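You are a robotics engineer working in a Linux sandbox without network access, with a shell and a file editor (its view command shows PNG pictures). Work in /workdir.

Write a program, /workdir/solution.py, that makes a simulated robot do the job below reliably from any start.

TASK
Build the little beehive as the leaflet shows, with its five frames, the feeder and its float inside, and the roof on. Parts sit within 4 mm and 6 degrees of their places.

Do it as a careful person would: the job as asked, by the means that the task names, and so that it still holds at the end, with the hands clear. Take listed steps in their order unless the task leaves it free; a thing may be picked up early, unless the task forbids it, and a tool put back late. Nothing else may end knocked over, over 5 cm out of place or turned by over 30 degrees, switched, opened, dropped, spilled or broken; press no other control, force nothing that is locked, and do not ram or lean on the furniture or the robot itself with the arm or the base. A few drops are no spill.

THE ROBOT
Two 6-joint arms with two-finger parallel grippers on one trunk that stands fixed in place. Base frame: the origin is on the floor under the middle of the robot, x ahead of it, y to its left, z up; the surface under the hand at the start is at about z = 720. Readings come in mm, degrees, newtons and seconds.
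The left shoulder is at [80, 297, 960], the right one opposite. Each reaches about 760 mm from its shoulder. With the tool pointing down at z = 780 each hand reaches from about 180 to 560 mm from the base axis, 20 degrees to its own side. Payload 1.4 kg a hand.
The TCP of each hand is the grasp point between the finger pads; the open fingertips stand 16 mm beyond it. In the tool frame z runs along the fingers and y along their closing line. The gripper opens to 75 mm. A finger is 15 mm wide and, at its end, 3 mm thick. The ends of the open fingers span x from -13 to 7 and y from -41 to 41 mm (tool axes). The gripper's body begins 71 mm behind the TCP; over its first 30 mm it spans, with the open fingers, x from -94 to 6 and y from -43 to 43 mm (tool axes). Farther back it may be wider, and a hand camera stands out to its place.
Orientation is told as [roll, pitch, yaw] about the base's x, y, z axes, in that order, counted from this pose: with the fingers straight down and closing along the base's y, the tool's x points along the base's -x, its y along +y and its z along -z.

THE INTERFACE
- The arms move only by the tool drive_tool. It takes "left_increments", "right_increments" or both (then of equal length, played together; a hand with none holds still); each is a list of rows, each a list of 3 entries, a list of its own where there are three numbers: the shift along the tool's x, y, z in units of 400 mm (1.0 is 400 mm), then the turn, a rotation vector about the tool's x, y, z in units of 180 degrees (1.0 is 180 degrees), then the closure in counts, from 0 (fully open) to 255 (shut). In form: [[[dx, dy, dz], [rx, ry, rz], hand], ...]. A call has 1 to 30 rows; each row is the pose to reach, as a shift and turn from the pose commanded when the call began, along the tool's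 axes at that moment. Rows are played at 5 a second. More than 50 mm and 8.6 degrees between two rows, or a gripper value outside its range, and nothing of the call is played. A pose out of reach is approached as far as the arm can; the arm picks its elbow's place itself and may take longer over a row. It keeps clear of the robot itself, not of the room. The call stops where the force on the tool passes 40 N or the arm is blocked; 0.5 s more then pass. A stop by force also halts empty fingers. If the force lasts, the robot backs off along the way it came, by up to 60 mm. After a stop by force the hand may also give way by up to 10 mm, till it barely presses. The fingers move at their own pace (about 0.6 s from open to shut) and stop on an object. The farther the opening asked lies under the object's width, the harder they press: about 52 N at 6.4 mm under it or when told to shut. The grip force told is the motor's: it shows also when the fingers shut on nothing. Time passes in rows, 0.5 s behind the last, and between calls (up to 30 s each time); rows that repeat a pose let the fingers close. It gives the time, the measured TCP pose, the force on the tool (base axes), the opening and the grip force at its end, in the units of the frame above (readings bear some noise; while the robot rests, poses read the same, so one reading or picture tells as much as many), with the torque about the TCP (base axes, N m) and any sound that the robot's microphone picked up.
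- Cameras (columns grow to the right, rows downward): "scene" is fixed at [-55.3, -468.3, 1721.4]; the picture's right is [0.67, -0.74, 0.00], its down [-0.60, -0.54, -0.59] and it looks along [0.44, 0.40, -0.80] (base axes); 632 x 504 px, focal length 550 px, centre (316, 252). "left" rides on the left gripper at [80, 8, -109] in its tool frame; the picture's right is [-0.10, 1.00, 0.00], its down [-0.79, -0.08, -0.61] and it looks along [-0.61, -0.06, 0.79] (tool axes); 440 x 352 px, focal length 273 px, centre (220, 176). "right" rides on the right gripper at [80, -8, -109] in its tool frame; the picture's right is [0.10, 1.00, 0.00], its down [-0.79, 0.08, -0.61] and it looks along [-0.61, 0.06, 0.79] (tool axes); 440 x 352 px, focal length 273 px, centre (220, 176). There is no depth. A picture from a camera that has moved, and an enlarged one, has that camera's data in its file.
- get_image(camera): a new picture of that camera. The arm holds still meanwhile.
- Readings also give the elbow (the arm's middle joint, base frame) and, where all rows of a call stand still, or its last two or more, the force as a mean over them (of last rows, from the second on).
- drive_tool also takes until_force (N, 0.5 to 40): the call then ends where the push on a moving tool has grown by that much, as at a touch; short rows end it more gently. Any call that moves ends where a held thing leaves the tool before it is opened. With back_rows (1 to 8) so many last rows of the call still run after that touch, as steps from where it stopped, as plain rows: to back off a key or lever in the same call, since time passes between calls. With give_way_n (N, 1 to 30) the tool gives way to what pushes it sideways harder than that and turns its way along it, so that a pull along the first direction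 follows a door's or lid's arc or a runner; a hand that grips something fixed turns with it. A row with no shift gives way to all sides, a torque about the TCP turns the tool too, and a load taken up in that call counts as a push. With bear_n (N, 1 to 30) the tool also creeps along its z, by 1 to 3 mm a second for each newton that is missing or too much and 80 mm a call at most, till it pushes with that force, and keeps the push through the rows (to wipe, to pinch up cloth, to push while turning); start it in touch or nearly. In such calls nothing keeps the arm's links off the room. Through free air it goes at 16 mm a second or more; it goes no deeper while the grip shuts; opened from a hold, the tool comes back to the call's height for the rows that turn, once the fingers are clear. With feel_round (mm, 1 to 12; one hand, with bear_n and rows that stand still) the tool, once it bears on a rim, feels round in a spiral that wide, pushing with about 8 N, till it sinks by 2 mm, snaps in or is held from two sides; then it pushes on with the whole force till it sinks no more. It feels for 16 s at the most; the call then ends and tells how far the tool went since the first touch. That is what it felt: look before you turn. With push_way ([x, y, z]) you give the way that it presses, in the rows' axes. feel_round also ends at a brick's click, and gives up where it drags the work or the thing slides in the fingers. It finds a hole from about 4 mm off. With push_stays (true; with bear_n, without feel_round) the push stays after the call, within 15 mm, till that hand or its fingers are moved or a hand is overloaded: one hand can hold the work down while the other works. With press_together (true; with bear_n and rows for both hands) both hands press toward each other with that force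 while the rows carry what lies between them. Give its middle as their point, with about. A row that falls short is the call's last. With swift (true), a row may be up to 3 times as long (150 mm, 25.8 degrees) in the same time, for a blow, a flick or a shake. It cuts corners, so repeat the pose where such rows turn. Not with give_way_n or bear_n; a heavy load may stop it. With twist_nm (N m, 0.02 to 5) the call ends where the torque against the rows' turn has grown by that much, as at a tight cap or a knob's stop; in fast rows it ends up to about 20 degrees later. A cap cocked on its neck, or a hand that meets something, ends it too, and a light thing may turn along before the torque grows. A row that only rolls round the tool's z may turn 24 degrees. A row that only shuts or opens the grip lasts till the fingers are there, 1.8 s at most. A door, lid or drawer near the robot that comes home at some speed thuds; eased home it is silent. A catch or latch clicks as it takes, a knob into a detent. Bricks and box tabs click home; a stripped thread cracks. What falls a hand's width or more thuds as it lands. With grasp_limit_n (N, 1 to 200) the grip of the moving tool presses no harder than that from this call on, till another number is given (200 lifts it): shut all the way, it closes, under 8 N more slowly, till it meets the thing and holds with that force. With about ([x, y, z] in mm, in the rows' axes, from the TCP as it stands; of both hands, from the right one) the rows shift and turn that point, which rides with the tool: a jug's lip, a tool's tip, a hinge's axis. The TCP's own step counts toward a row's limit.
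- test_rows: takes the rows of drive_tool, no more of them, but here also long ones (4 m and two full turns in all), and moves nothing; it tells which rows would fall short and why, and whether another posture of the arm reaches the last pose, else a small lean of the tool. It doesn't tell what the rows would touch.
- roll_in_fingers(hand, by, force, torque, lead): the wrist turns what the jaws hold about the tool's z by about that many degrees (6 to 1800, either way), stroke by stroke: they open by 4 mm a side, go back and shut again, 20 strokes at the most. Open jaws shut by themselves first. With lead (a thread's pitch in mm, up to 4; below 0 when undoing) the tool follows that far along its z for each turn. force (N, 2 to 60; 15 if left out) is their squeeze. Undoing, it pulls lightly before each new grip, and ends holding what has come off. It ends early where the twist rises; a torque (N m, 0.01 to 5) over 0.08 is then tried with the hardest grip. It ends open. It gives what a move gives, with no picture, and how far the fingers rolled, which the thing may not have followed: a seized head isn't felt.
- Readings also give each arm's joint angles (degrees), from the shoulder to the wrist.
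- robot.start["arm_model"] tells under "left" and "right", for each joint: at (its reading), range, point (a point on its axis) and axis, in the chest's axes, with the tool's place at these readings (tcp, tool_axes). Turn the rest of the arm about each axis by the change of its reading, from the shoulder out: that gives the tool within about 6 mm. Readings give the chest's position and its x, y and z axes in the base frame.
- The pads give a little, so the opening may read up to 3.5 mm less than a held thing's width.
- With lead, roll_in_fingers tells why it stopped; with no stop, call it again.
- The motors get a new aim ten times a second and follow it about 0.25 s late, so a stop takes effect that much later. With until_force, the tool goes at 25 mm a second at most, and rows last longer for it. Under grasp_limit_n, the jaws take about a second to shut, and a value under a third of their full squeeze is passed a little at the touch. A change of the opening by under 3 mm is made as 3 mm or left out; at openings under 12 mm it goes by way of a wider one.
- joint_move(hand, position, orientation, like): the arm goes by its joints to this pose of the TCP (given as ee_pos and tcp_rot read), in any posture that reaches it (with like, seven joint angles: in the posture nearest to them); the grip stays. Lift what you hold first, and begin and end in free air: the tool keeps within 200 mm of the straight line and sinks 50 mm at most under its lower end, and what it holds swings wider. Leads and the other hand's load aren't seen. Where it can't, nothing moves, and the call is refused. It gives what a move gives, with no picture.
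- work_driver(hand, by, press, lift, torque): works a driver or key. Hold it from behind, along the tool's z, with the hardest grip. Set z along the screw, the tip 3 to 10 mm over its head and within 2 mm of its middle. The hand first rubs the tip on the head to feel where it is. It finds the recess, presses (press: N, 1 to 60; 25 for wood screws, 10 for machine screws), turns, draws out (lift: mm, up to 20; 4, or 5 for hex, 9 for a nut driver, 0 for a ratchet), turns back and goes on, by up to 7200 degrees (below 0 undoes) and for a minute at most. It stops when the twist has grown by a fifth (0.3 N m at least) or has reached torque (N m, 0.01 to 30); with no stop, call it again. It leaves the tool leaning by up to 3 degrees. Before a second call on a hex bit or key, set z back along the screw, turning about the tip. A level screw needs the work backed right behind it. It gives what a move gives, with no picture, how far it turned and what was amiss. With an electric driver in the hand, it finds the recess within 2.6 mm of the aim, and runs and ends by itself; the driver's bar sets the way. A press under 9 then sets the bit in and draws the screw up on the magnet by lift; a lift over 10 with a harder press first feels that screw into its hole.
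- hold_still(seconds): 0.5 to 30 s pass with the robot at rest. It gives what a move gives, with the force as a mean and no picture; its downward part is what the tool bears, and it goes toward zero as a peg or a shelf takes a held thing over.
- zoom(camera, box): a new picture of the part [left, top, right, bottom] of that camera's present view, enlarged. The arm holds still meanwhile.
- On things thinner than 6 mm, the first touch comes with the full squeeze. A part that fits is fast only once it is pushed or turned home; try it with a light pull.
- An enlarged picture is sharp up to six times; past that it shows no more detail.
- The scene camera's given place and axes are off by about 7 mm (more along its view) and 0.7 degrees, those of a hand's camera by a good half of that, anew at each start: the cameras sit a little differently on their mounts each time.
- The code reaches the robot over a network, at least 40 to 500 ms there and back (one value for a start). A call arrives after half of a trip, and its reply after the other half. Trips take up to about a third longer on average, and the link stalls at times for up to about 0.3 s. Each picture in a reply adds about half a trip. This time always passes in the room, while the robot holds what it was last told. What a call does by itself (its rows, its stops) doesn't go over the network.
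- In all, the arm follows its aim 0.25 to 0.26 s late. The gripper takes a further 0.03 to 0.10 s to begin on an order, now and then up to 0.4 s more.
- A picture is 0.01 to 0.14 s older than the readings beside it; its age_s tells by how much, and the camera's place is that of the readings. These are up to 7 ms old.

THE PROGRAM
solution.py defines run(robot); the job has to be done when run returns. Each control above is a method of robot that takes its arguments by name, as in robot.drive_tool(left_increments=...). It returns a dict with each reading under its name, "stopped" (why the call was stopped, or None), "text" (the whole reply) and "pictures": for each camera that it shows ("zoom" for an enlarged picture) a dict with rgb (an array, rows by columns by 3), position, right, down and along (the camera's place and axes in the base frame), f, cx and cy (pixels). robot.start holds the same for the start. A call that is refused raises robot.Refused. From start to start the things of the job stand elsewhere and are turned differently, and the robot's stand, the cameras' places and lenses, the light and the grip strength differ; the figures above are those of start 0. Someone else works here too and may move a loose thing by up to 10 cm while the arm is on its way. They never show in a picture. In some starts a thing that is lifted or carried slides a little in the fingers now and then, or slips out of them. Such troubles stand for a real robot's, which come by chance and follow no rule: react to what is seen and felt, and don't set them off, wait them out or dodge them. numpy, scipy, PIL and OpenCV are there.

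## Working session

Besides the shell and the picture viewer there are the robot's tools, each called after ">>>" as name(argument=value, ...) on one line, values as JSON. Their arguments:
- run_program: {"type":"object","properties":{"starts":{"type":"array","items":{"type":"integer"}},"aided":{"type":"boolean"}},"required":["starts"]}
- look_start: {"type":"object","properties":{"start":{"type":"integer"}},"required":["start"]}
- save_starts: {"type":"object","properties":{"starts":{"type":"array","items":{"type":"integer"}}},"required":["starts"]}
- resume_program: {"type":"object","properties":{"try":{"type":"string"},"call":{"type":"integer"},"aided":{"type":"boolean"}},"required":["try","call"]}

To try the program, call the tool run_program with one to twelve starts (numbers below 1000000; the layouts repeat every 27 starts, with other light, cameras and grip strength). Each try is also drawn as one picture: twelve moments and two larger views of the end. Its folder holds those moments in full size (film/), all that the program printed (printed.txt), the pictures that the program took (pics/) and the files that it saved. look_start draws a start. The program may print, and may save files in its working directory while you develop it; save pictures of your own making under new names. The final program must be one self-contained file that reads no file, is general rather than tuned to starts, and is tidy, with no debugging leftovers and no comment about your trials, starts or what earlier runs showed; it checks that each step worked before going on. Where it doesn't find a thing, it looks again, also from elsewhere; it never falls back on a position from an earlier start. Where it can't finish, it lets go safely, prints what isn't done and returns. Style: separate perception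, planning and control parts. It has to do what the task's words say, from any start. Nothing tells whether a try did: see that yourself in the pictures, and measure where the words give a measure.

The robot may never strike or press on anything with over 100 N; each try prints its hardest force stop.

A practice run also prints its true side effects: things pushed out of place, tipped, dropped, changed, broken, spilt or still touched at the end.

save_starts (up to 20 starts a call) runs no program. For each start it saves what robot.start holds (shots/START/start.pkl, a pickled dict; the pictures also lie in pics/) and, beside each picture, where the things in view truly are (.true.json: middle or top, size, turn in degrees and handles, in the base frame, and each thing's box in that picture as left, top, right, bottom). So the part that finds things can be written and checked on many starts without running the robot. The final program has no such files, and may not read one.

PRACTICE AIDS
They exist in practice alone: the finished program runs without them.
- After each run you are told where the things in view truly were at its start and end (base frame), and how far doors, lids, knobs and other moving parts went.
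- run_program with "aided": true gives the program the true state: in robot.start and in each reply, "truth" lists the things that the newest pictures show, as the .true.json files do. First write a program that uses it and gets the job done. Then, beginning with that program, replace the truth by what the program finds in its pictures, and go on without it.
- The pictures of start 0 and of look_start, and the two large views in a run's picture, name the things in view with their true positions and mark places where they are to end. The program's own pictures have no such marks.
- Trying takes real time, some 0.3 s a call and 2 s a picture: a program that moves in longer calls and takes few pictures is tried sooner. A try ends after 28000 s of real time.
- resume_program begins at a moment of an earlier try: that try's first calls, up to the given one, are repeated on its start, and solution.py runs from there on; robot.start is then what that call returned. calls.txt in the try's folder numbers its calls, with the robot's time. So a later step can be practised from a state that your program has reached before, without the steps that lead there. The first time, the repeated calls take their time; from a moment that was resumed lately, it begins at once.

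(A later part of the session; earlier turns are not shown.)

```bash
cd /workdir; cat src/m9_hand.py src/ma_scout.py src/m7_steps.py
```

```text
from m8_site import *

# ======================================================================================
# Control 1: one arm
# ======================================================================================


class Trouble(Exception):
    """A step didn't go as planned."""


class NoWay(Trouble):
    """An arm can't get where it should."""


class Blocked(NoWay):
    """The robot has kept one arm from coming nearer to the other."""


class Lost(Trouble):
    """A thing doesn't show, wherever it is looked for."""


class Dropped(Trouble):
    """A part has slipped out of the fingers."""


class Hand:
    """Moves one arm by true poses of its tool and keeps the belief up with it."""

    FAST, SLOW, CREEP = (45.0, 8.0), (14.0, 3.0), (3.0, 0.8)
    FELL_SHORT = "it fell short"

    def __init__(self, robot, belief, side):
        self.robot, self.belief, self.side, self.model = robot, belief, side, belief.arms[side]
        self.command = self.model.reading
        self.closure, self.load, self.hold = 0, None, 0.0
        self.last_miss, self.force = np.zeros(6), np.zeros(3)

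    @property
    def pose(self):
        return self.model.pose

    @property
    def opening(self):
        return self.model.opening

    @property
    def has_dropped(self):
        return self.load is not None and self.opening < max(self.hold - 3, self.hold / 2)

    def space(self):
        return Space(self.belief, self.side, self.opening, self.load, self.load and inv(self.load.local))

    def _play(self, commands, slow, jolt, **options):
        """Plays commanded poses; returns why the robot stopped, if it did."""
        for first in range(0, len(commands), 30):
            chunk = commands[first:first + 30]
            twists = [twist_of(inv(self.command) @ T) for T in chunk]
            rows = [[(t[:3] / 400).tolist(), (t[3:] / np.pi).tolist(), self.closure] for t in twists]
            try:
                reply = self.robot.drive_tool(**{self.side + "_increments": rows}, **options)
            except self.robot.Refused as refusal:
                raise Trouble(f"a move was refused: {refusal}") from refusal
            reading, self.force = tool_reading(reply, self.side), np.array(reply[self.side + "_force"])
            stopped = reply["stopped"]
            halted = bool(stopped) or "out of reach" in reply["text"]  # the robot then counts rows from where the arm is
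            passed = [reading] if stopped else chunk[:-1] + [reading]
            self.belief.arm_moved(self.side, passed, reply[self.side + "_grip_width"], slow and not stopped, jolt)
            self.command = reading if halted else chunk[-1]
            if self.has_dropped:
                raise Dropped(f"the {self.load.name} has slipped out of the fingers")
            if "meet the other arm" in reply["text"]:
                raise Blocked(f"the other arm is in the {self.side} hand's way")
            if stopped or ("bear_n" not in options and gap(reading, chunk[-1])[0] > 25):
                return stopped or self.FELL_SHORT
        return None

    def _commands(self, legs):
        commands, last = [self.command], self.pose
        for goal, pace in legs:
            for T in between(last, goal, 25, 5):
                commands += between(commands[-1], self.model.command_for(T), *pace)
            last = goal
        return commands[1:]

    def move(self, *legs, jolt=0.0, **options):
        """Goes straight to each of these poses in turn; a leg is a pose and a pace."""
        return self._play(self._commands(legs), True, jolt, **options)

    def lower(self, tool):
        """Comes down to a pose from above, ending at a touch if the way is long; tells whether it got there."""
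        guard = {"until_force": 12} if self.pose[2, 3] - tool[2, 3] > 14 else {}
        stopped = self.move((lifted(tool, 7), self.SLOW), (tool, self.CREEP), **guard)
        return not stopped and self.pose[2, 3] - tool[2, 3] < 10

    def learn(self, share):
        """After a move in free air: counts later rows from nearer to where the arm came to rest, the more so where it sticks."""
        miss = twist_of(inv(self.command) @ self.model.reading)
        stuck = miss * self.last_miss > 0.6 * self.last_miss ** 2
        self.command, self.last_miss = self.command @ step(np.where(stuck, max(share, 0.7), share) * miss), miss

    def grip(self, opening, *legs):
        """Opens or shuts the fingers, and then goes on at once along these legs."""
        before, self.closure = self.closure, int(round(255 * (1 - np.clip(opening, 0, 75) / 75)))
        if legs:
            self._play([self.command] * 2 + self._commands(legs), True, 0.1)
        elif self.closure != before:
            self._play([self.command] * 3, True, 0.05)

    def bear(self, force, feel=None):
        """Creeps straight down till it pushes with this force; with feel (mm) it seeks an opening that far around."""
        options, before = {} if feel is None else {"feel_round": feel}, self.model.reading[:3, 3]
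        way = self.command[:3, :3].T @ (self.model.command_for(lifted(self.pose, -30))[:3, 3] - before)
        command = self.command.copy()
        if not self._play([self.command] * (1 if feel else 5), True, 0.1, bear_n=force, push_way=(way / np.linalg.norm(way)).tolist(), **options):
            command[:3, 3] = self.model.reading[:3, 3] - [0, 0, force / 2]
            self.command = command

    def rise(self, height):
        """Goes straight up, as far as the arm reaches."""
        self.move((highest(self.model, self.pose, self.pose[2, 3] + height), self.SLOW), jolt=0.1)

    def drag(self, tools):
        """Leads what the fingers hold over the bench through these poses, aiming ahead by as much as friction holds it back.

        Tells whether it got through; either way the arm ends without strain.
        """
        lead, jammed = np.zeros(3), False  # x, y and yaw
        for goal in tools:
            for _ in range(3):
                aim = shift(*goal[:3, 3] + [*lead[:2], 0]) @ turn("z", lead[2]) @ shift(*-goal[:3, 3]) @ goal
                stopped = self.move((aim, (8, 2.5)), jolt=0.05)
                miss = np.r_[(goal - self.pose)[:2, 3], yaw_of(goal @ inv(self.pose))]
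                lead += 0.75 * miss
                if np.hypot(*miss[:2]) < 3 and abs(miss[2]) < 1.5:
                    break
                jammed = stopped or np.hypot(*self.force[:2]) > 13 or abs(lead[2]) > 14
                if jammed:
                    break
            if jammed:
                break
        self.move((self.pose, self.SLOW))
        return not jammed

    def travel(self, goal):
        for _ in range(2):
            way = self.space().route(self.pose, goal, persistent=True)
            if way is None:
                raise NoWay(f"no clear way for the {self.side} hand")
            rows, last = [], self.command
            commands = [self.model.command_for(T) for T in way]
            for command, following in zip(commands, commands[1:] + [None]):
                if following is None or (np.array(gap(last, following)) > self.FAST).any():
                    rows += between(last, command, *self.FAST)
                    last = command
            stopped = self._play(rows, False, 0.0)
            if not stopped:
                return self.learn(0.4)
            if stopped != self.FELL_SHORT or np.hypot(*self.force[:2]) > 13:
                break
            self.learn(1.0)
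        raise Trouble(f"the {self.side} hand didn't get where it was sent: {stopped}")
from m9_hand import *

# ======================================================================================
# Control 2: moving the cameras, to find things and to learn the arms' errors
# ======================================================================================


def other_side(side):
    return SIDES[side == "left"]


def bearing_from(side, target):
    return np.arctan2(*(target - SHOULDER[side])[1::-1]) / DEG


class Scout:
    # Spots (x, y) of the bench that the left hand searches; the right hand takes their mirror images.
    LOOKOUTS = ((420, 350), (430, 680), (400, 60), (240, 400), (240, 80), (520, 200))

    def __init__(self, belief, eyes, hands):
        self.belief, self.eyes, self.hands = belief, eyes, hands
        self.elbow_room = Space.ARM_GAP + 17

    def park(self, side):
        if self.hands[side].load is None and gap(self.hands[side].pose, PARKED[side])[0] > 30:
            self.hands[side].travel(PARKED[side])

    def _go_to_first(self, side, tools, keep_off=()):
        """Takes a hand to the first of these poses that is well clear, also of some more shapes; tells whether there was one."""
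        hand = self.hands[side]
        space, tries = hand.space(), 0
        for tool in tools:
            points = space.points(tool)
            clear = clearance(points, space.fixed, 30) >= 30 and clearance(points, keep_off, self.elbow_room) >= self.elbow_room
            if tries < 12 and clear and space.room(tool) > 17:
                if tool is hand.pose:
                    return True
                tries += 1
                if space.route(hand.pose, tool):
                    with contextlib.suppress(Blocked):
                        hand.travel(tool)
                        return True
        return False

    def turn_to(self, side, target, distance, elevation, bearing=None):
        """Points a hand's camera at a place; tells whether it could."""
        return self._go_to_first(side, viewpoints(self.belief, side, target, distance, elevation, bearing)[:150])

    def search(self, camera, wanted, around=None):
        """Takes a picture, corrects the belief by it, and searches it for those of the wanted things that are lost."""
        picture = self.eyes.take(camera, around)
        self.eyes.explain([picture])
        for thing in wanted:
            if thing.lost:
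                self.eyes.find(picture, thing)

    def confirm(self, thing, side=None, elevation=60, aside=0):
        """Looks at a thing from near by; a loose thing that doesn't show there is lost again."""
        side = side or SIDES[int(thing.middle[1] < 0)]
        distance = 300 if thing.name in SMALL else 380
        if self.turn_to(side, thing.middle, distance, elevation, bearing_from(side, thing.middle) + aside):
            picture = self.eyes.take(side)
            if self.belief.family(thing) == [self.belief.things["floor"]]:
                self.eyes.settle_front(picture, thing)
            if self.eyes.explain([picture], [thing]).denies(self.belief.family(thing)):
                self.belief.lose(thing)
                self.eyes.find(picture, thing)

    def locate(self, wanted):
        """Searches for lost things: with the fixed camera, then with the hands' cameras from ever other places."""
        unsure = [thing for thing in wanted if thing.lost]
        free = [side for side in SIDES if self.hands[side].load is None]
        for side in free:
            self.park(side)
        views = [("scene", None, 0)] + [(side, np.array([x, y * (1 if side == "left" else -1), TABLE + 20.0]), aside)
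                                        for aside in (0, 60, -60) for x, y in self.LOOKOUTS for side in free]
        for camera, spot, aside in views:
            if spot is None or self.turn_to(camera, spot, 400, 62, bearing_from(camera, spot) + aside):
                self.search(camera, unsure)
            for thing in list(unsure):
                if not thing.lost:
                    self.confirm(thing, None if len(free) == 2 else free[0])
                    if not thing.lost:
                        unsure.remove(thing)
            if not unsure:
                return
        raise Lost("can't find: " + ", ".join(thing.name for thing in unsure))

    def survey(self):
        """Finds everything, then looks from more sides till both arms' errors are well known."""
        things = self.belief.things
        for stage in STAGES:
            self.locate([things[name] for name in stage])
        for side, rack in (("left", "wall rack"), ("right", "frame rack")):
            self.park(other_side(side))
            for name, elevation, aside in (("floor", 70, 60), (rack, 50, -50), ("floor", 45, -30)):
                self.confirm(things[name], side, elevation, aside)
        self.park("right")
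        self.eyes.measure_platform()

    def watch(self, side, stage, keep_off):
        """Sets a hand where its camera best sees a part go in, out of the way of these shapes; else parks it."""
        hand = self.hands[side]
        hand.grip(75)
        tools = viewpoints(self.belief, side, stage.middle, 400, 35)
        for corner in HAND_CORNERS[::3]:
            places = (tools @ np.r_[corner, 1])[:, :3]
            apart = [shape.distance(moved(inv(T), places)) for shape, T in keep_off + hand.space().other_arm]
            tools = tools[np.min(apart, axis=0) > self.elbow_room]
        tools = list(tools[::max(1, len(tools) // 160)])
        ratings = [stage.vagueness((tool @ hand.model.mount)[:3, 3]) for tool in tools]
        uv, depth = self.eyes.picture_from(side, self.eyes.lenses[side]).project(stage.middle)
        if 300 < depth < 560 and np.abs(uv - (220, 100)).max() < 65:
            tools, ratings = tools + [hand.pose], ratings + [0.8 * stage.vagueness(hand.model.camera.pose[:3, 3])]
        if self._go_to_first(side, [tools[k] for k in np.argsort(ratings)], keep_off):
            log("watch", side, "%.2f best %.2f scene %.2f" % (stage.vagueness(hand.model.camera.pose[:3, 3]), min(ratings), stage.vagueness(self.belief.cameras["scene"].pose[:3, 3])))
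            return True
        self.park(side)
        return False
from m6_plan import *

# ======================================================================================
# Planning 2: the leaflet's steps, and which hand takes a part how
# ======================================================================================


class Grips:
    """Ways to hold a thing, as tool poses in its axes, each with a cost in degrees of slack.

    With a skew the open hand comes in rolled and turned by that much, and the thing yields as the fingers shut.
    With slant the hand comes and leaves along its fingers, else from straight above.
    A spot marks the middle of the fingertips; with shallow, their lowest corner.
    """

    def __init__(self, width, opening, spots, offsets=(0,), yaws=(0, 180), leans=(-20, -10, 0, 8, 16, 24, 32, 40),
                 rolls=(0,), turns=(0,), slant=False, shallow=False):
        self.width, self.opening, self.shut, self.slant = width, opening, width - 1.4, slant
        self.held, self.open, self.costs = [], [], []
        for spot, offset, yaw, lean, roll, twist in itertools.product(spots, offsets, yaws, leans, rolls, turns):
            place = spot @ shift(offset, 0, shallow * 6.5 * abs(np.sin(lean * DEG))) @ turn("z", yaw)
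            tool = turn("y", -lean) @ DOWN @ shift(0, 0, -16)
            self.held.append(place @ tool)
            self.open.append(place @ turn("z", twist) @ turn("x", roll) @ tool)
            self.costs.append(0.06 * abs(offset) + 0.05 * abs(lean) + 0.4 * abs(roll) + 0.2 * abs(twist))
        self.held, self.open, self.costs = np.array(self.held), np.array(self.open), np.array(self.costs)

    def back(self, tool, distance):
        return tool @ shift(0, 0, -distance) if self.slant else lifted(tool, distance)


class Step:
    """A part, its place in the hive's axes, and its way in.

    The part comes down from stroke above its entry, where it is let go. Rims are the heights above the entry
    at which it meets a narrow opening, each with how exactly it must stand there; guides are the parts that make up
    that opening, and leeway (along the hive's x and y) is how much of their offset the part can make up for.
    A part that ends farther from its place than within is set in again.
    """

    def __init__(self, name, grips, place, stroke, rims, guides=(), leeway=(0, 0), entry=None, spins=(0, 180), within=3.3):
        self.name, self.grips, self.place, self.stroke, self.rims = name, grips, place, stroke, rims
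        self.guides, self.leeway = guides, np.array(leeway)
        self.entry, self.spins, self.within = place if entry is None else entry, turn("z", spins), within

    def fitting(self):
        """For each spin and grip: whether the hand has room in the hive as built so far."""
        built = [(SHAPES["floor"], np.eye(4))] + [(SHAPES[KIND[step.name]], step.place) for step in STEPS[:STEPS.index(self)]]
        hand = hand_points(self.grips.shut)
        return np.array([[clearance(moved(self.entry @ spin @ tool, hand), built, 2) > -0.8 for tool in self.grips.held] for spin in self.spins])


def leaflet():
    across, back = turn("z", 90), turn("z", 180)
    end_wall = Grips(10, 28, [shift(0, 0, 95)], (0, -20, 20))
    long_wall = Grips(10, 28, [shift(0, 0, 96)], (0, -25, 25, -50, 50))
    steps = [Step(f"end wall {k + 1}", end_wall, shift(x, 0, FLOOR_TOP) @ across, 125, [(WALL_HEIGHT, 1)])
             for k, x in enumerate((END_WALL_X, -END_WALL_X))]
    steps += [Step("back wall", long_wall, shift(0, LONG_WALL_Y, FLOOR_TOP), 125, [(WALL_HEIGHT, 1)], spins=[0], within=2.0),
              Step("front wall", long_wall, shift(0, -LONG_WALL_Y, FLOOR_TOP) @ back, 125, [(WALL_HEIGHT, 1)], spins=[0], within=2.0)]
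    # There is no room for a finger between block and wall, so the block goes in leaning and rights itself.
    steps += [Step("entrance block", Grips(12, 32, [shift(0, 0, 21)], (0, -15, 15), leans=range(-32, 33, 8)), shift(0, -88.4, FLOOR_TOP),
                   25, [(6, 0.6)], entry=shift(0, -87.2, 26.8) @ turn("x", 26))]
    # A finger has hardly room between runner and wall, so the runner is let go just above its seat.
    runner, drop = Grips(3.8, 20, [shift(0, 0, 24)], (0, -30, 30), leans=(-16, -8, 0, 8, 16, 24, 32)), 2.5
    for k, (wall, y) in enumerate((("back wall", LONG_WALL_Y - SLOT_Y), ("front wall", SLOT_Y - LONG_WALL_Y))):
        place = shift(0, y, FLOOR_TOP + SLOT_BOTTOM)
        steps += [Step(f"runner {k + 1}", runner, place, 45, [(LEDGE_TOP - SLOT_BOTTOM - drop, 1)], [wall], (0.3, 0), lifted(place, drop))]
    hung = FLOOR_TOP + SLOT_BOTTOM + NOTCH_BOTTOM - LUG_BOTTOM
    hanging = {"stroke": 114, "rims": [(FLOOR_TOP + LEDGE_TOP - hung, 2), (10, 1)], "guides": ["runner 1", "runner 2"], "leeway": (0.3, 0)}
    frame = Grips(14, 26, [shift(0, 0, 83)], (0, -15, 15))
    steps += [Step(f"frame {k + 1}", frame, shift(30 * k - 75, 0, hung) @ across, **hanging) for k in range(5)]
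    steps += [Step("feeder", Grips(22, 34, [shift(0, 0, 80)], (0, -15, 15)), shift(75, 0, hung) @ across, **hanging)]
    # The fingers don't fit into the feeder, so the float is let go with its foot just inside the mouth.
    stick = Grips(12, 32, [shift(0, 0, 6.5)], (0, -20, 20), leans=range(-32, 33, 8), shallow=True)
    steps += [Step("float", stick, shift(75, 0, hung + 4.6) @ across, 28, [], ["feeder"], (0.5, 2), shift(75, 0, hung + 90.6) @ across)]
    battens = [shift(x, 0, 16) @ across for x in (-50, 50)]
    steps += [Step("crown board", Grips(13.6, 34, battens, (0, -20, 20, -40, 40)), shift(0, 0, POST_TOP - 5), 20, [(5, 1)], within=2.2),
              Step("cork", Grips(34, 50, [shift(0, 0, 15.5)], yaws=range(0, 360, 30), leans=range(-24, 33, 8)), shift(0, 0, POST_TOP - 4.2),
                   40, [(10, 1)], ["crown board"], spins=range(0, 360, 90)),
              Step("roof", Grips(18, 38, [shift(0, 0, 54)]), shift(0, 0, 112.5), 52, [(23, 1.5)], ["crown board"])]
    return steps


STEPS = leaflet()
STEP = {step.name: step for step in STEPS}
# What hangs in the hive is checked again before the crown board covers it, and so is the board before the roof does.
ORDER = STEPS[:-3] + STEPS[7:-1] + [STEP["crown board"], STEP["roof"]]
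HOVER, LEAST_SLACK = 40.0, 2.0
SWAY = 45.0  # the hand needs room this far along a leaning part's axis, at the same height, to push the part upright

# Where the shut fingertips stand beside a runner's teeth, and the gap that they leave to them.
BESIDE_RUNNER, RUNNER_GAP = Grips(0, 0, [shift(0, y, 24) for y in (-10, 10)], (0, -30, 30), leans=range(-16, 33, 8)), 4.0

# Grips that need only bring a part to a better spot on the bench.
ROUGH_GRIPS = {
    "entrance block": Grips(12, 38, [shift(0, 0, 16)], (0, -28, 28), leans=range(-30, 31, 15),
                            rolls=(0, -12, 12, -24, 24), turns=(0, -25, 25), slant=True),
    "float": Grips(12, 34, [shift(0, 0, 6.5)], (0, -20, 20, -38, 38), leans=range(-30, 31, 15),
                   rolls=(0, -10, 10, -18, 18), turns=(0, -25, 25), slant=True),
    "cork": Grips(34, 48, [shift(0, 0, 14)], yaws=range(0, 360, 15), leans=range(-32, 41, 8), rolls=(0, -10, 10), slant=True),
    "crown board": Grips(13.6, 30, [shift(x, 0, z) @ turn("z", 90) for x in (-50, 50) for z in (17, 21)], (0, -45, 45), leans=(0, 20, 35),
                         rolls=(0, -13, 13, -26, 26), turns=(0, -15, 15)),
    "roof": Grips(18, 38, [shift(0, 0, z) for z in (55, 59)], leans=(0, 20, 35), rolls=(0, -10, 10, -20, 20), turns=(0, -15, 15)),
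}


def slack_over(arm, tools, rise):
    """The slack that an arm has both at these tool poses and so far above them."""
    return np.minimum(arm.slack(tools), arm.slack(lifted(tools, rise)))


def slack_at(arm, entries, grasps, stroke):
    """The slack that an arm has both at a part's entry and at the start of its stroke."""
    return np.minimum(arm.slack(entries @ grasps), arm.slack(entries @ shift(0, 0, stroke) @ grasps))


def ease(slack):
    """How easy a move is; slack beyond a dozen degrees adds little."""
    return np.minimum(slack, 12 + 0.2 * (slack - 12))


def grasps_at_hand(belief, thing, grips, gone=()):
    """For each hand that reaches the thing as it lies: which of the grips it can take, their slack and their cost."""
    for side, arm in belief.arms.items():
        tools = thing.pose @ grips.open
        slack = np.minimum(arm.slack(tools), arm.slack(grips.back(tools, HOVER)))
        cramped = thing.parent is not None and arm.slack(lifted(tools, thing.shape.bounds[1, 2] + 15)) < LEAST_SLACK
        space = Space(belief, side, grips.opening, ignore=gone).alone()
        ranked = [k for k in np.argsort(grips.costs - ease(slack)) if slack[k] > LEAST_SLACK]
        clear = (k for k in ranked if all(space.room(grips.back(tools[k], distance), 3) > 1.2 for distance in (0, HOVER, HOVER / 2)))
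        free = list(itertools.islice(clear, 200))
        if free:
            yield side, np.array(free), slack[free], (grips.costs + 2.0 * cramped)[free]


class Transfer:
    """A hand, its grip of a part, how it steps aside in lifting, which target it goes to, and the tool's way there."""

    def __init__(self, side, grips, grip, sidestep, target, way):
        self.side, self.grips, self.grip, self.sidestep, self.target, self.way = side, grips, grip, sidestep, target, way
        self.open, self.held = grips.open[grip], grips.held[grip]


def sidestep_for(belief, thing):
    """The least shift that takes a part, raised a little, out from under the platform."""
    skin = moved(lifted(thing.pose, 10), SKIN[thing.shape])
    others = [(other.shape, other.pose) for other in belief.known() if other is not thing]
    for far, bearing in itertools.product((0, 20, 40, 60, 85), (0, 45, -45, 90, -90)):
        offset = far * np.array([np.cos(bearing * DEG), np.sin(bearing * DEG), 0])
        if clearance(skin + offset + [0, 0, 90], TRUNK, 12) > 10 and (not far or clearance(skin + offset, others, 8) > 6):
            return shift(*offset)
    return np.eye(4)


def way_off(tool):
    """How the opened fingers are drawn off a part."""
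    back = tool @ shift(0, 0, -10)
    return back, lifted(back, HOVER - 10)


def has_room(belief, side, thing, grips, goal, sway):
    """Whether the hand fits where it lets a part go, if only just in the hive, and can leave."""
    tight = Space(belief, side, grips.shut, ignore=belief.family(thing)).alone()
    wide = Space(belief, side, grips.opening, ignore=belief.family(thing) + belief.family(belief.things["floor"])).alone()
    return all(tight.room(tool, 3) > -1.3 and all(wide.room(T, 6) > 4 for T in (lifted(tool, 5), *way_off(tool)))
               for tool in [goal] + [shift(*sway) @ goal] * bool(np.abs(sway).max() > 5))


def plan_transfer(belief, thing, grips, targets, target_costs, stroke, failed, suits=lambda target: True):
    """The easiest way to bring a thing down onto one of these poses (base frame) that suits, unlike the failed ways; or None."""
    options = []
    for side, free, slack, costs in grasps_at_hand(belief, thing, grips):
        for plan in failed:
            costs = costs + [6.0 * (plan.side == side and gap(plan.open, grips.open[grip])[1] < 13) for grip in free]
        both = np.minimum(slack, slack_at(belief.arms[side], targets[:, None], grips.held[free], stroke))
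        merit = np.where(both > LEAST_SLACK, ease(both) - costs - target_costs[:, None], -np.inf)
        options += [(merit[target, k], side, free[k], target) for target in range(len(targets))
                    for k in np.argsort(-merit[target])[:max(3, 200 // len(targets))] if merit[target, k] > -np.inf]
    sidestep = sidestep_for(belief, thing)
    for _, side, grip, target in sorted(options, key=lambda option: -option[0])[:500]:
        start, goal = thing.pose @ grips.open[grip], targets[target] @ grips.held[grip]
        raised, hover = sidestep @ grips.back(start, HOVER), targets[target] @ shift(0, 0, stroke) @ grips.held[grip]
        sway = SWAY * targets[target, :2, 2]
        if belief.arms[side].slack(raised) > 0 and has_room(belief, side, thing, grips, goal, sway) and suits(target):
            way = Space(belief, side, grips.width, thing, grips.held[grip]).alone().route(raised, hover)
            if way is not None:
                return Transfer(side, grips, grip, sidestep, target, [start, raised] + way + [goal])
    return None
```

```bash
cd /workdir; cat src/m5_search.py; cat dev/sol_main.py; cat dev/lab.py
```

```text
from m4_track import *

# ======================================================================================
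# Perception 3: taking pictures, and searching them for things whose place isn't known
# ======================================================================================


def table_colour(rgb):
    """The colour of the commonest light and nearly grey pixels."""
    colours = colour_features(cv2.GaussianBlur(rgb, (0, 0), 1.5)).reshape(-1, 3)
    colours, hue = colours[colours[:, 2] > np.percentile(colours[:, 2], 35)], np.array([0.07, -0.12])
    for radius in (0.1, 0.06, 0.04):
        distance = np.linalg.norm(colours[:, :2] - hue, axis=1)
        near = colours[distance <= max(radius, np.percentile(distance, 2))]
        hue = np.median(near[:, :2], axis=0)
    return np.median(near, axis=0)


def likeness(colours, material):
    """From 0 to 1: how well each colour suits a material, in the light or in the shade."""
    misfit = np.minimum(colour_misfit(colours, material, 0), colour_misfit(colours, material, 1))
    top, side = COLOUR[material, :, 2]
    misfit += (np.maximum(np.maximum(colours[..., 2] - top - 0.2, side - 0.45 - colours[..., 2]), 0) / 0.15) ** 2
    return 1 / (1 + 0.04 * np.exp(np.minimum(misfit, 40) / 2))


class Search:
    """Looks for a group of shapes on the table by comparing drawings of it with a picture's colours."""

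    def __init__(self, picture, group, known):
        self.picture, self.group = picture, group
        corners = np.concatenate([moved(T, shape.corners) for shape, T in group])
        self.corners = np.array(list(itertools.product(*zip(corners.min(0), corners.max(0)))))
        self.middle, self.length = self.corners.mean(0), np.ptp(corners, axis=0).max()
        axis = picture.rays(picture.size[None] / 2)[0]
        self.scale = picture.focal * max(-axis[2], 0.5) / (picture.camera.pose[2, 3] - TABLE)
        self.spacing = int(np.clip(self.length * self.scale / 45, 1, 8))
        small = picture.shrunk(self.spacing)
        colours = colour_features(cv2.GaussianBlur(small.rgb, (0, 0), 0.5)) - picture.table_colour
        coarse = max(1, 4 // self.spacing)
        pixels = small.pixels(coarse)
        covered = small.cast(known, pixels.reshape(-1, 2))[1].reshape(pixels.shape[:2]) >= 0
        covered = cv2.resize(covered.astype(np.uint8), tuple(small.size), interpolation=cv2.INTER_NEAREST)
        self.free = 1 - cv2.dilate(covered, np.ones((3, 3))).astype(np.float32)
        table = likeness(colours, MATERIAL["table"])
        self.foreign = (1 - table) * self.free
        materials = {m for shape, _ in group for m in shape.material} - {MATERIAL["white"]}  # white is too like the table
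        self.evidence = {m: (2 * likeness(colours, m) - 1 - table) * self.free for m in materials}
        self.alike = np.maximum(np.max(list(self.evidence.values()), axis=0), 0)
        self.small = small

    def _spot(self, uv):
        """The place at the group's middle height that shows at these pixels."""
        origin, rays = self.small.camera.pose[:3, 3], self.small.rays(uv)
        return origin + rays * ((TABLE + self.middle[2] - origin[2]) / np.minimum(rays[:, 2:], -0.05))

    def seeds(self, material, allowed, count):
        """Places with much of this material around them."""
        width = self.length * self.scale / self.spacing
        heat = cv2.GaussianBlur(np.maximum(self.evidence[material], 0), (0, 0), width / 7).ravel()
        spots = self._spot(self.small.pixels(1).reshape(-1, 2))
        heat = heat * allowed(spots)
        for _ in range(count):
            if heat.max() < 0.06:
                return
            spot = spots[heat.argmax()]
            heat = heat * (np.linalg.norm(spots - spot, axis=1) > max(0.45 * self.length, 25))
            yield spot

    def _pose(self, spot, yaw):
        return on_table(*spot[:2], yaw) @ shift(-self.middle[0], -self.middle[1], 0)

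    def compare(self, spot, yaw, leeway):
        """Score, best place within leeway (a share of the length), and the share of the group in view."""
        T = self._pose(spot, yaw)
        outline = self.small.project(moved(T, self.corners))[0]
        low, high = np.floor(outline.min(0)).astype(int) - 6, np.ceil(outline.max(0)).astype(int) + 6
        if (high - low).max() > 200:
            return -np.inf, spot, 0.0
        pixels = self.small.pixels(1, low, high)
        _, owner, material, _ = self.small.cast([(shape, T @ local) for shape, local in self.group], pixels.reshape(-1, 2))
        inside, material = (owner >= 0).reshape(pixels.shape[:2]), material.reshape(pixels.shape[:2])
        around = (cv2.dilate(inside.astype(np.uint8), np.ones((5, 5))) > 0) & ~inside
        reach = max(1, int(leeway * (high - low).max()))
        window = self.small.pixels(1, low - reach, high + reach).astype(np.float32) - 0.5

        def total(image, mask):
            return cv2.matchTemplate(cv2.remap(image, window, None, cv2.INTER_NEAREST), mask.astype(np.float32), cv2.TM_CCORR)

        score = sum(total(image, inside & (material == m)) for m, image in self.evidence.items()) - 0.7 * total(self.alike, around)
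        if self.length < 100:
            farther = cv2.dilate(inside.astype(np.uint8), np.ones((11, 11))) > (inside | around)
            score -= total(self.foreign, farther) * inside.sum() / max(farther.sum(), 1)
        row, column = np.unravel_index(score.argmax(), score.shape)
        found = self._spot(self.small.project(spot)[0][None] + [column - reach, row - reach])[0]
        telling = inside & (material != MATERIAL["white"])
        area = max(telling.sum(), 1)
        return score.max() / area, found, total(self.free, telling)[row, column] / area

    def best_near(self, spot, yaws):
        """Score, share in view and pose of the best fit near this place, for each good yaw."""
        results = sorted(((*self.compare(spot, yaw, 0.3), yaw) for yaw in yaws), key=lambda r: -r[0])
        for _, spot, _, yaw in results[:3]:
            for turn_by in (5, 2.5) if len(yaws) > 1 else (0, 0):
                score, spot, share, yaw = max(((*self.compare(spot, a, 0.08), a) for a in {yaw - turn_by, yaw, yaw + turn_by}), key=lambda r: r[0])
            yield score, share, self._pose(spot, yaw)


# For the search: a thing's telling material and the yaws that look different. A thing is sought
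# only when those of the stages before it are found, since it could be mistaken for a part of them.
LOOKS = {
    "wall rack": ("blue", [0]), "frame rack": ("pine", [0]), "floor": ("wood", range(0, 360, 15)),
    "roof": ("felt", range(0, 180, 15)), "runner rack": ("wood", [0]), "crown board": ("pine", range(0, 180, 15)),
    "entrance block": ("red", range(0, 180, 15)), "float": ("pine", range(0, 180, 10)), "cork": ("cork", [0]),
}
STAGES = (("wall rack", "frame rack", "floor"), ("roof", "runner rack", "crown board"), SMALL)


def within_work(spots):
    return (spots[:, 0] > 140) & (spots[:, 0] < 720) & (np.abs(spots[:, 1]) < 950)


class Eyes:
    # How far a thing may have gone unnoticed and still be followed: on the table, and in the fingers.
    NUDGE, SLIP = spread((7, 7, 0), (0, 0, 4)), spread((6, 0.2, 6), (0.3, 7, 0.3))
    LEVEL = spread((0, 0, 0.1), (0.03, 0.03, 0))
    ALONG_AXES = [shift(*far * way) for far in (-84, -62, -40, -20, 20, 40, 62, 84) for way in np.eye(2)]

    def __init__(self, robot, belief):
        self.robot, self.belief = robot, belief
        self.lenses = robot.start["pictures"]
        self.table_colours = {name: table_colour(lens["rgb"]) for name, lens in self.lenses.items()}

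    def picture_from(self, name, data):
        return Picture(self.belief.cameras[name], data["rgb"], data["f"], (data["cx"], data["cy"]), self.table_colours[name])

    def take(self, name, around=None):
        """A picture, enlarged as far as these points still show in it."""
        whole = self.picture_from(name, self.lenses[name])
        if around is not None:
            uv = np.clip(whole.project(around)[0], 0, whole.size)
            share = max(((np.ptp(uv, axis=0) + 12) / whole.size).max(), 1 / 5)
            if share < 0.85:
                low = np.clip((uv.min(0) + uv.max(0) - whole.size * share) / 2, 0, whole.size * (1 - share))
                box = [float(edge) for edge in (*low, *(low + whole.size * share))]
                return self.picture_from(name, self.robot.zoom(camera=name, box=box)["pictures"]["zoom"])
        return self.picture_from(name, self.robot.get_image(camera=name)["pictures"][name])

    def _fit(self, pictures):
        """Fits the pictures; things that don't show where they are believed to be get no say."""
        before = self.belief.snapshot()
        fit = Fit(self.belief, pictures)
        doubtful = fit.found.sum(0) < 0.3 * fit.count.sum(0)
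        if fit.count[:, doubtful].sum() <= 12:
            return fit
        self.belief.restore(before)
        return Fit(self.belief, pictures, list(itertools.compress(fit.things, doubtful)))

    def loosen(self, thing, share):
        """Allows for a share of a nudge or, if the thing is held, of a slip."""
        if isinstance(thing.parent, ArmModel):
            self.belief.loosen(thing, share * self.SLIP, inv(thing.local) @ shift(0, 0, 8))
        elif thing.parent is None:
            self.belief.loosen(thing, share * self.NUDGE)

    def _fit_moved(self, pictures, thing, before, local):
        """Fits the pictures anew with a thing at about this pose; gives the fit and the belief before and after it."""
        self.belief.restore(before)
        thing.local = local
        self.loosen(thing, 1.0)
        loosened = self.belief.snapshot()
        return self._fit(pictures), loosened, self.belief.snapshot()

    def explain(self, pictures, shaky=()):
        """Corrects the belief by pictures; a shaky thing is taken to have moved if that explains them clearly better.

        A loose thing that has gone far along one of its axes still matches by some edges, so it is tried along them too.
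        """
        before = self.belief.snapshot()
        sight = self._fit(pictures)
        for thing, (poor, offsets) in itertools.product(shaky, ((0.72, [np.eye(4)]), (0.66, self.ALONG_AXES))):
            family, local, after = self.belief.family(thing), thing.local, self.belief.snapshot()
            share, count = sight.seen(family)
            if count < 10 or share >= poor or (len(offsets) > 1 and not (thing.name in LOOSE and share > 0.3)):
                continue
            trials = [self._fit_moved(pictures, thing, before, local @ offset) for offset in offsets]
            other, loosened, fitted = max(trials, key=lambda trial: trial[0].evidence(family))
            if other.shows(family) and other.seen(family)[0] > share + 0.12 + 3 / count and other.seen(family)[1] > 0.6 * count:
                log("moved", thing.name, len(offsets), "%.2f/%d ->" % (share, count), "%.2f/%d" % other.seen(family))
                sight, before, after = other, loosened, fitted
            self.belief.restore(after)
        return sight

    def settle_front(self, picture, thing):
        """Turns a nearly symmetric thing round if the picture suits that better."""
        before, results = self.belief.snapshot(), []
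        for _ in range(2):
            trial = self.belief.snapshot()
            results.append(self._fit([picture]).evidence([thing]))
            self.belief.restore(trial)
            self.belief.reverse(thing)
        self.belief.restore(before)
        log("front", np.array(results))
        if results[1] > results[0] + 5:
            self.belief.reverse(thing)

    def choose(self, pictures, thing, guesses):
        """Sets a thing at the guess (parent, local pose, deviations) that the pictures bear out best, the first if in doubt.

        Tells whether it shows there, and whether it is clearly at none of the later guesses.
        """
        before, results = self.belief.snapshot(), []
        for k, guess in enumerate(guesses):
            self.belief.restore(before)
            self.belief.put(thing, *guess)
            share, count = self._fit(pictures).seen([thing])
            results.append(((share - 0.4) * count * (0.85 if k else 1) - 2 * (k > 0), share, count, self.belief.snapshot()))
        log("choose", thing.name, *["%.2f/%d" % r[1:3] for r in results])
        _, share, count, best = max(results, key=lambda result: result[0])
        self.belief.restore(best)
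        return share > 0.42 and count >= 10, all(share < 0.42 and count >= 10 for _, share, count, _ in results[1:])

    def measure_platform(self):
        """Only the fixed camera sees the edge of the robot's platform clearly enough."""
        platform = self.belief.things["platform"]
        platform.shape = PLATFORM_EDGE
        self.look("scene")
        platform.shape = PLATFORM

    def look(self, name, shaky=()):
        return self.explain([self.take(name)], shaky)

    def _try_pose(self, picture, thing, pose):
        """Sets a thing on the table, on the line of sight to this pose, and fits the picture."""
        self.belief.put(thing, None, pose, spread((40, 40, 0), (0, 0, 0.1 if thing.name in RACKS else 4)) + self.LEVEL)
        frame = shift(*thing.shape.middle)
        frame[:3, :3] = pose[:3, :3].T @ picture.camera.pose[:3, :3]
        self.belief.observe(thing, picture.camera, inv(picture.camera.pose) @ pose, spread((4, 4, np.inf), np.inf), frame)
        return Fit(self.belief, [picture])

    def find(self, picture, thing, allowed=within_work):
        """Searches a picture for a lost thing; puts it where it shows, if its edges bear that out."""
        material, yaws = LOOKS[thing.name]
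        family = self.belief.family(thing)
        group = [(member.shape, inv(thing.pose) @ member.pose) for member in family]
        search = Search(picture, group, [(other.shape, other.pose) for other in self.belief.known()] + self.belief.robot_shapes())
        guesses = [guess for spot in search.seeds(MATERIAL[material], allowed, 4) for guess in search.best_near(spot, yaws)]
        guesses = [(score, pose) for score, share, pose in guesses if share > 0.6 and score > 0.25 * share and allowed(pose[None, :3, 3])[0]]
        guesses = sorted(guesses, key=lambda guess: -guess[0])[:4]
        if len(family) > 1 and thing.name not in RACKS:
            guesses.append((0.3, thing.pose))  # the hive may only have been hidden
        before = best = self.belief.snapshot()
        best_rating = 0
        for score, pose in guesses:
            self.belief.restore(before)
            support, count = self._try_pose(picture, thing, pose).seen(family)
            if support > 0.55 and count >= 8 and support + score > best_rating:
                best, best_rating = self.belief.snapshot(), support + score
        self.belief.restore(best)
        return not thing.lost
import sys; sys.path.insert(0,'/workdir/dev')
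from lab import *
def run(robot): main(robot)
"harness for experiments: logs calls, saves overlays, checkpoints, records belief operations for offline replay"
from dbg import *
import builtins,time,os,traceback,io
def log(*a):
    with open('log.txt' if LIVE[0] else '/dev/stdout','a') as o: print(ROBOT[0].n,*[' '.join('%.1f'%v for v in x) if isinstance(x,np.ndarray) else x for x in a],file=o)
builtins.log=log;builtins.tw=tw
from mc_build import *
import mc_build,mb_handle,sys
sys.modules['mb_build']=mc_build
mc_build.print=mb_handle.print=lambda *a:(log('PRINT',*a),LIVE[0] and builtins.print(ROBOT[0].n,*a))
READS=('head pan','joints allow','_mean force','stops so far','joints al','_ee_pos','_tcp_rot','_force:','_ft_torque','_grip_width','_joint','_elbow','time:','chest','truth')
class Logged:
    def __init__(s,robot): s.r=robot;s.n=0;s.start=robot.start;s.Refused=robot.Refused;s.truth=[];s.pics=0
    def __getattr__(s,k):
        f=getattr(s.r,k)
        def g(**a):
            s.n+=1;s.last=r=f(**a)
            if k=='drive_tool':
                s.truth=[];side='left' if 'left_increments' in a else 'right';extra=[l for l in r['text'].split('\n') if not any(w in l[:26] for w in READS) and l!=r['stopped']]
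                with open('looks.txt','a') as o: print(s.n,'drive',side,len(a[side+'_increments']),r[side+'_ee_pos'],r[side+'_force'],r[side+'_grip_width'],r['stopped'] or '',extra,file=o)
                if r['stopped'] or extra: log('!!',(r['stopped'] or '')[:110],extra)
            else: s.truth+=r.get('truth') or []
            return r
        return g
ROBOT=[None];DEPTH=[0];LIVE=[True]
class Names(pickle.Pickler):
    def persistent_id(s,o):
        if isinstance(o,Node): return ('node',o.name)
        if isinstance(o,ArmModel): return ('arm',o.name)
        if isinstance(o,Picture): return ('pic',o.camera.name,cv2.imencode('.png',np.ascontiguousarray(o.rgb),[cv2.IMWRITE_PNG_COMPRESSION,1])[1].tobytes(),o.focal,tuple(o.centre),tuple(o.table_colour))
TRUE={'floor':'hive floor','end wall':'hive end wall','back wall':'hive back wall','front wall':'hive front wall','runner':'notched runner','frame':'comb frame','feeder':'syrup feeder','float':'feeder float','cork':'feed hole cork','roof':'hive roof'}
def true_error(belief,thing,truth):
    "estimated minus true place of the thing's middle in the hive, in the thing's axes"
    F=[u for u in truth if u['name']=='hive floor'];c=[np.array(u['centre']) for u in truth if u['name']==TRUE.get(KIND[thing.name],thing.name)]
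    if not F or not c: return None
    fl=belief.things['floor'];T=on_table(*F[0]['centre'][:2],F[0]['yaw'])@shift(0,19.1,0);L=inv(fl.pose)@thing.pose
    e=min((moved(L,thing.shape.middle)-moved(inv(T),p) for p in c),key=np.linalg.norm)
    return e@L[:3,:3] if np.linalg.norm(e)<25 else None
LASTF=[]
def true_place(B,s,truth):
    "true offset of a part from its place, in the hive's axes"
    F=[u for u in truth if u['name']=='hive floor'];c=[u for u in truth if u['name']==TRUE.get(KIND[s.name],s.name)]
    F=F or LASTF;LASTF[:]=F[:1]
    if not F or not c: return None
    T=on_table(*F[0]['centre'][:2],F[0]['yaw'])@shift(0,19.1,0);m=moved(s.place,(0,0,14) if s.name=='crown board' else SHAPES[KIND[s.name]].middle)
    u=min(c,key=lambda u:np.linalg.norm(moved(inv(T),u['centre'])-m))
    return np.r_[moved(inv(T),u['centre'])-m,(u['yaw']-F[0]['yaw']+45)%90-45,u['tilt']]
def pictures_seen(eyes,sight):
    n=ROBOT[0].n;os.makedirs('ov',exist_ok=True)
    f=sight
    for k,P in enumerate(f.pictures):
        m=n-len(f.pictures)+1+k
        cv2.imwrite(f'ov/{m:04d}.jpg',overlay(f,P,1.5 if P.size[0]<500 else 1.0444)[...,::-1],[cv2.IMWRITE_JPEG_QUALITY,90])
        with open('looks.txt','a') as o: print(m,P.camera.name,round(P.focal),' '.join(f'{t.name}:{q/c:.2f}/{c:.0f}' for t,q,c in zip(f.things,f.found[k],f.count[k]) if c>5),file=o)
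def recorded(cls,name):
    f=getattr(cls,name)
    def g(self,*a,**k):
        top=LIVE[0] and ROBOT[0] and not DEPTH[0]
        if top:
            with open('ops.bin','ab') as o: Names(o).dump((ROBOT[0].n,cls.__name__,name,a,k,ROBOT[0].truth if name in('explain','choose') else None))
        DEPTH[0]+=1
        try: r=f(self,*a,**k)
        finally: DEPTH[0]-=1
        if top and name=='explain' and OVERLAYS[0]: pictures_seen(self,r)
        if top and name=='choose' and OVERLAYS[0]: s=self.belief.snapshot();pictures_seen(self,Fit(self.belief,a[0]));self.belief.restore(s)
        return r
    setattr(cls,name,g)
OVERLAYS=[True]
for n in 'put lose loosen loosen_alike attach observe arm_moved reverse'.split(): recorded(Belief,n)
for n in 'explain find loosen settle_front choose measure_platform'.split(): recorded(Eyes,n)
def blame(b,sp,tool,full=False):
    pts=sp.points(tool);name=lambda f:next((t.name for t in b.things.values() if t.shape is f[0] and np.allclose(t.pose,f[1])),{id(POSTS):'posts',id(BACKDROP):'backdrop',id(TABLE_TOP[0]):'table'}.get(id(f[0]),'arm'))
    r,f=min(((clearance(pts,[f],30),f) for f in sp.fixed+sp.other_arm),key=lambda x:x[0]);k=f[0].distance(moved(inv(f[1]),pts)).argmin()
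    return name(f)+('/hand' if k<len(sp.bare_hand) else '/load' if k<len(sp.hand) else '/link')+(' %.1f at %s'%(r,moved(inv(tool),pts[k]).round()) if full else '')
def start_no(): return int(os.getcwd().split('start')[-1].split('_')[0])
def wire(B,r):
    for o in (B.eyes,*B.hands.values()): o.robot=r
def save(B,name):
    r=ROBOT[0];wire(B,None);pickle.dump((r.n,B),open(f'cp{r.n}.pkl','wb'));wire(B,r);log('==',name,'t=%.0f'%(time.time()-T0[0]))
def folder(run):
    "run: 23 or '23.4' (run.start)"
    a=str(run).split('.');return sorted(glob.glob('/workdir/runs/%03d_start%s'%(int(a[0]),a[1] if a[1:] else '*')))[0]
def checkpoint(run,call):
    n,B=pickle.load(open(folder(run)+'/cp%d.pkl'%call,'rb'))
    for t in B.belief.things.values(): t.shape=PLATFORM if t.name=='platform' else SHAPES[KIND.get(t.name,t.name)]
    for h in B.hands.values(): h.force=np.zeros(3)
    return B
def load(robot,path):
    B=checkpoint(*path);r=ROBOT[0]=Logged(robot);r.n=path[1];wire(B,r);T0[0]=time.time()
    return B
T0=[time.time()]
def begin(robot,resume=None):
    if resume: return load(robot,resume)
    B=Builder(Logged(robot));ROBOT[0]=B.eyes.robot;save(B,'start');B.scout.survey()
    L=true_layout(start_no())
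    log('survey',' '.join('%s %.0f/%.0f;'%(n,gap(L[n],B.belief.things[n].pose)[0],(yaw_of(inv(L[n])@B.belief.things[n].pose)+(90 if n!='floor' else 180))%(180 if n!='floor' else 360)-(90 if n!='floor' else 180)) for n in L))
    return B
def main(robot,resume=None,until=None):
    B=begin(robot,resume)
    for k,s in enumerate(ORDER):
        again=s in ORDER[:k]
        if resume and s.name in B.placed and not again: continue
        if not again: save(B,s.name)
        if s.name==until: break
        try: B.do(s)
        except Exception as e:
            log(traceback.format_exc());print(ROBOT[0].n,'FAILED',s.name,repr(e));save(B,'failed')
            for c in ('scene','left','right'): B.eyes.explain([B.eyes.take(c)])
            return
        if not again: log('TRUE',s.name,true_place(B,s,ROBOT[0].truth))
    B.leave()
    print('done')
    return B
```

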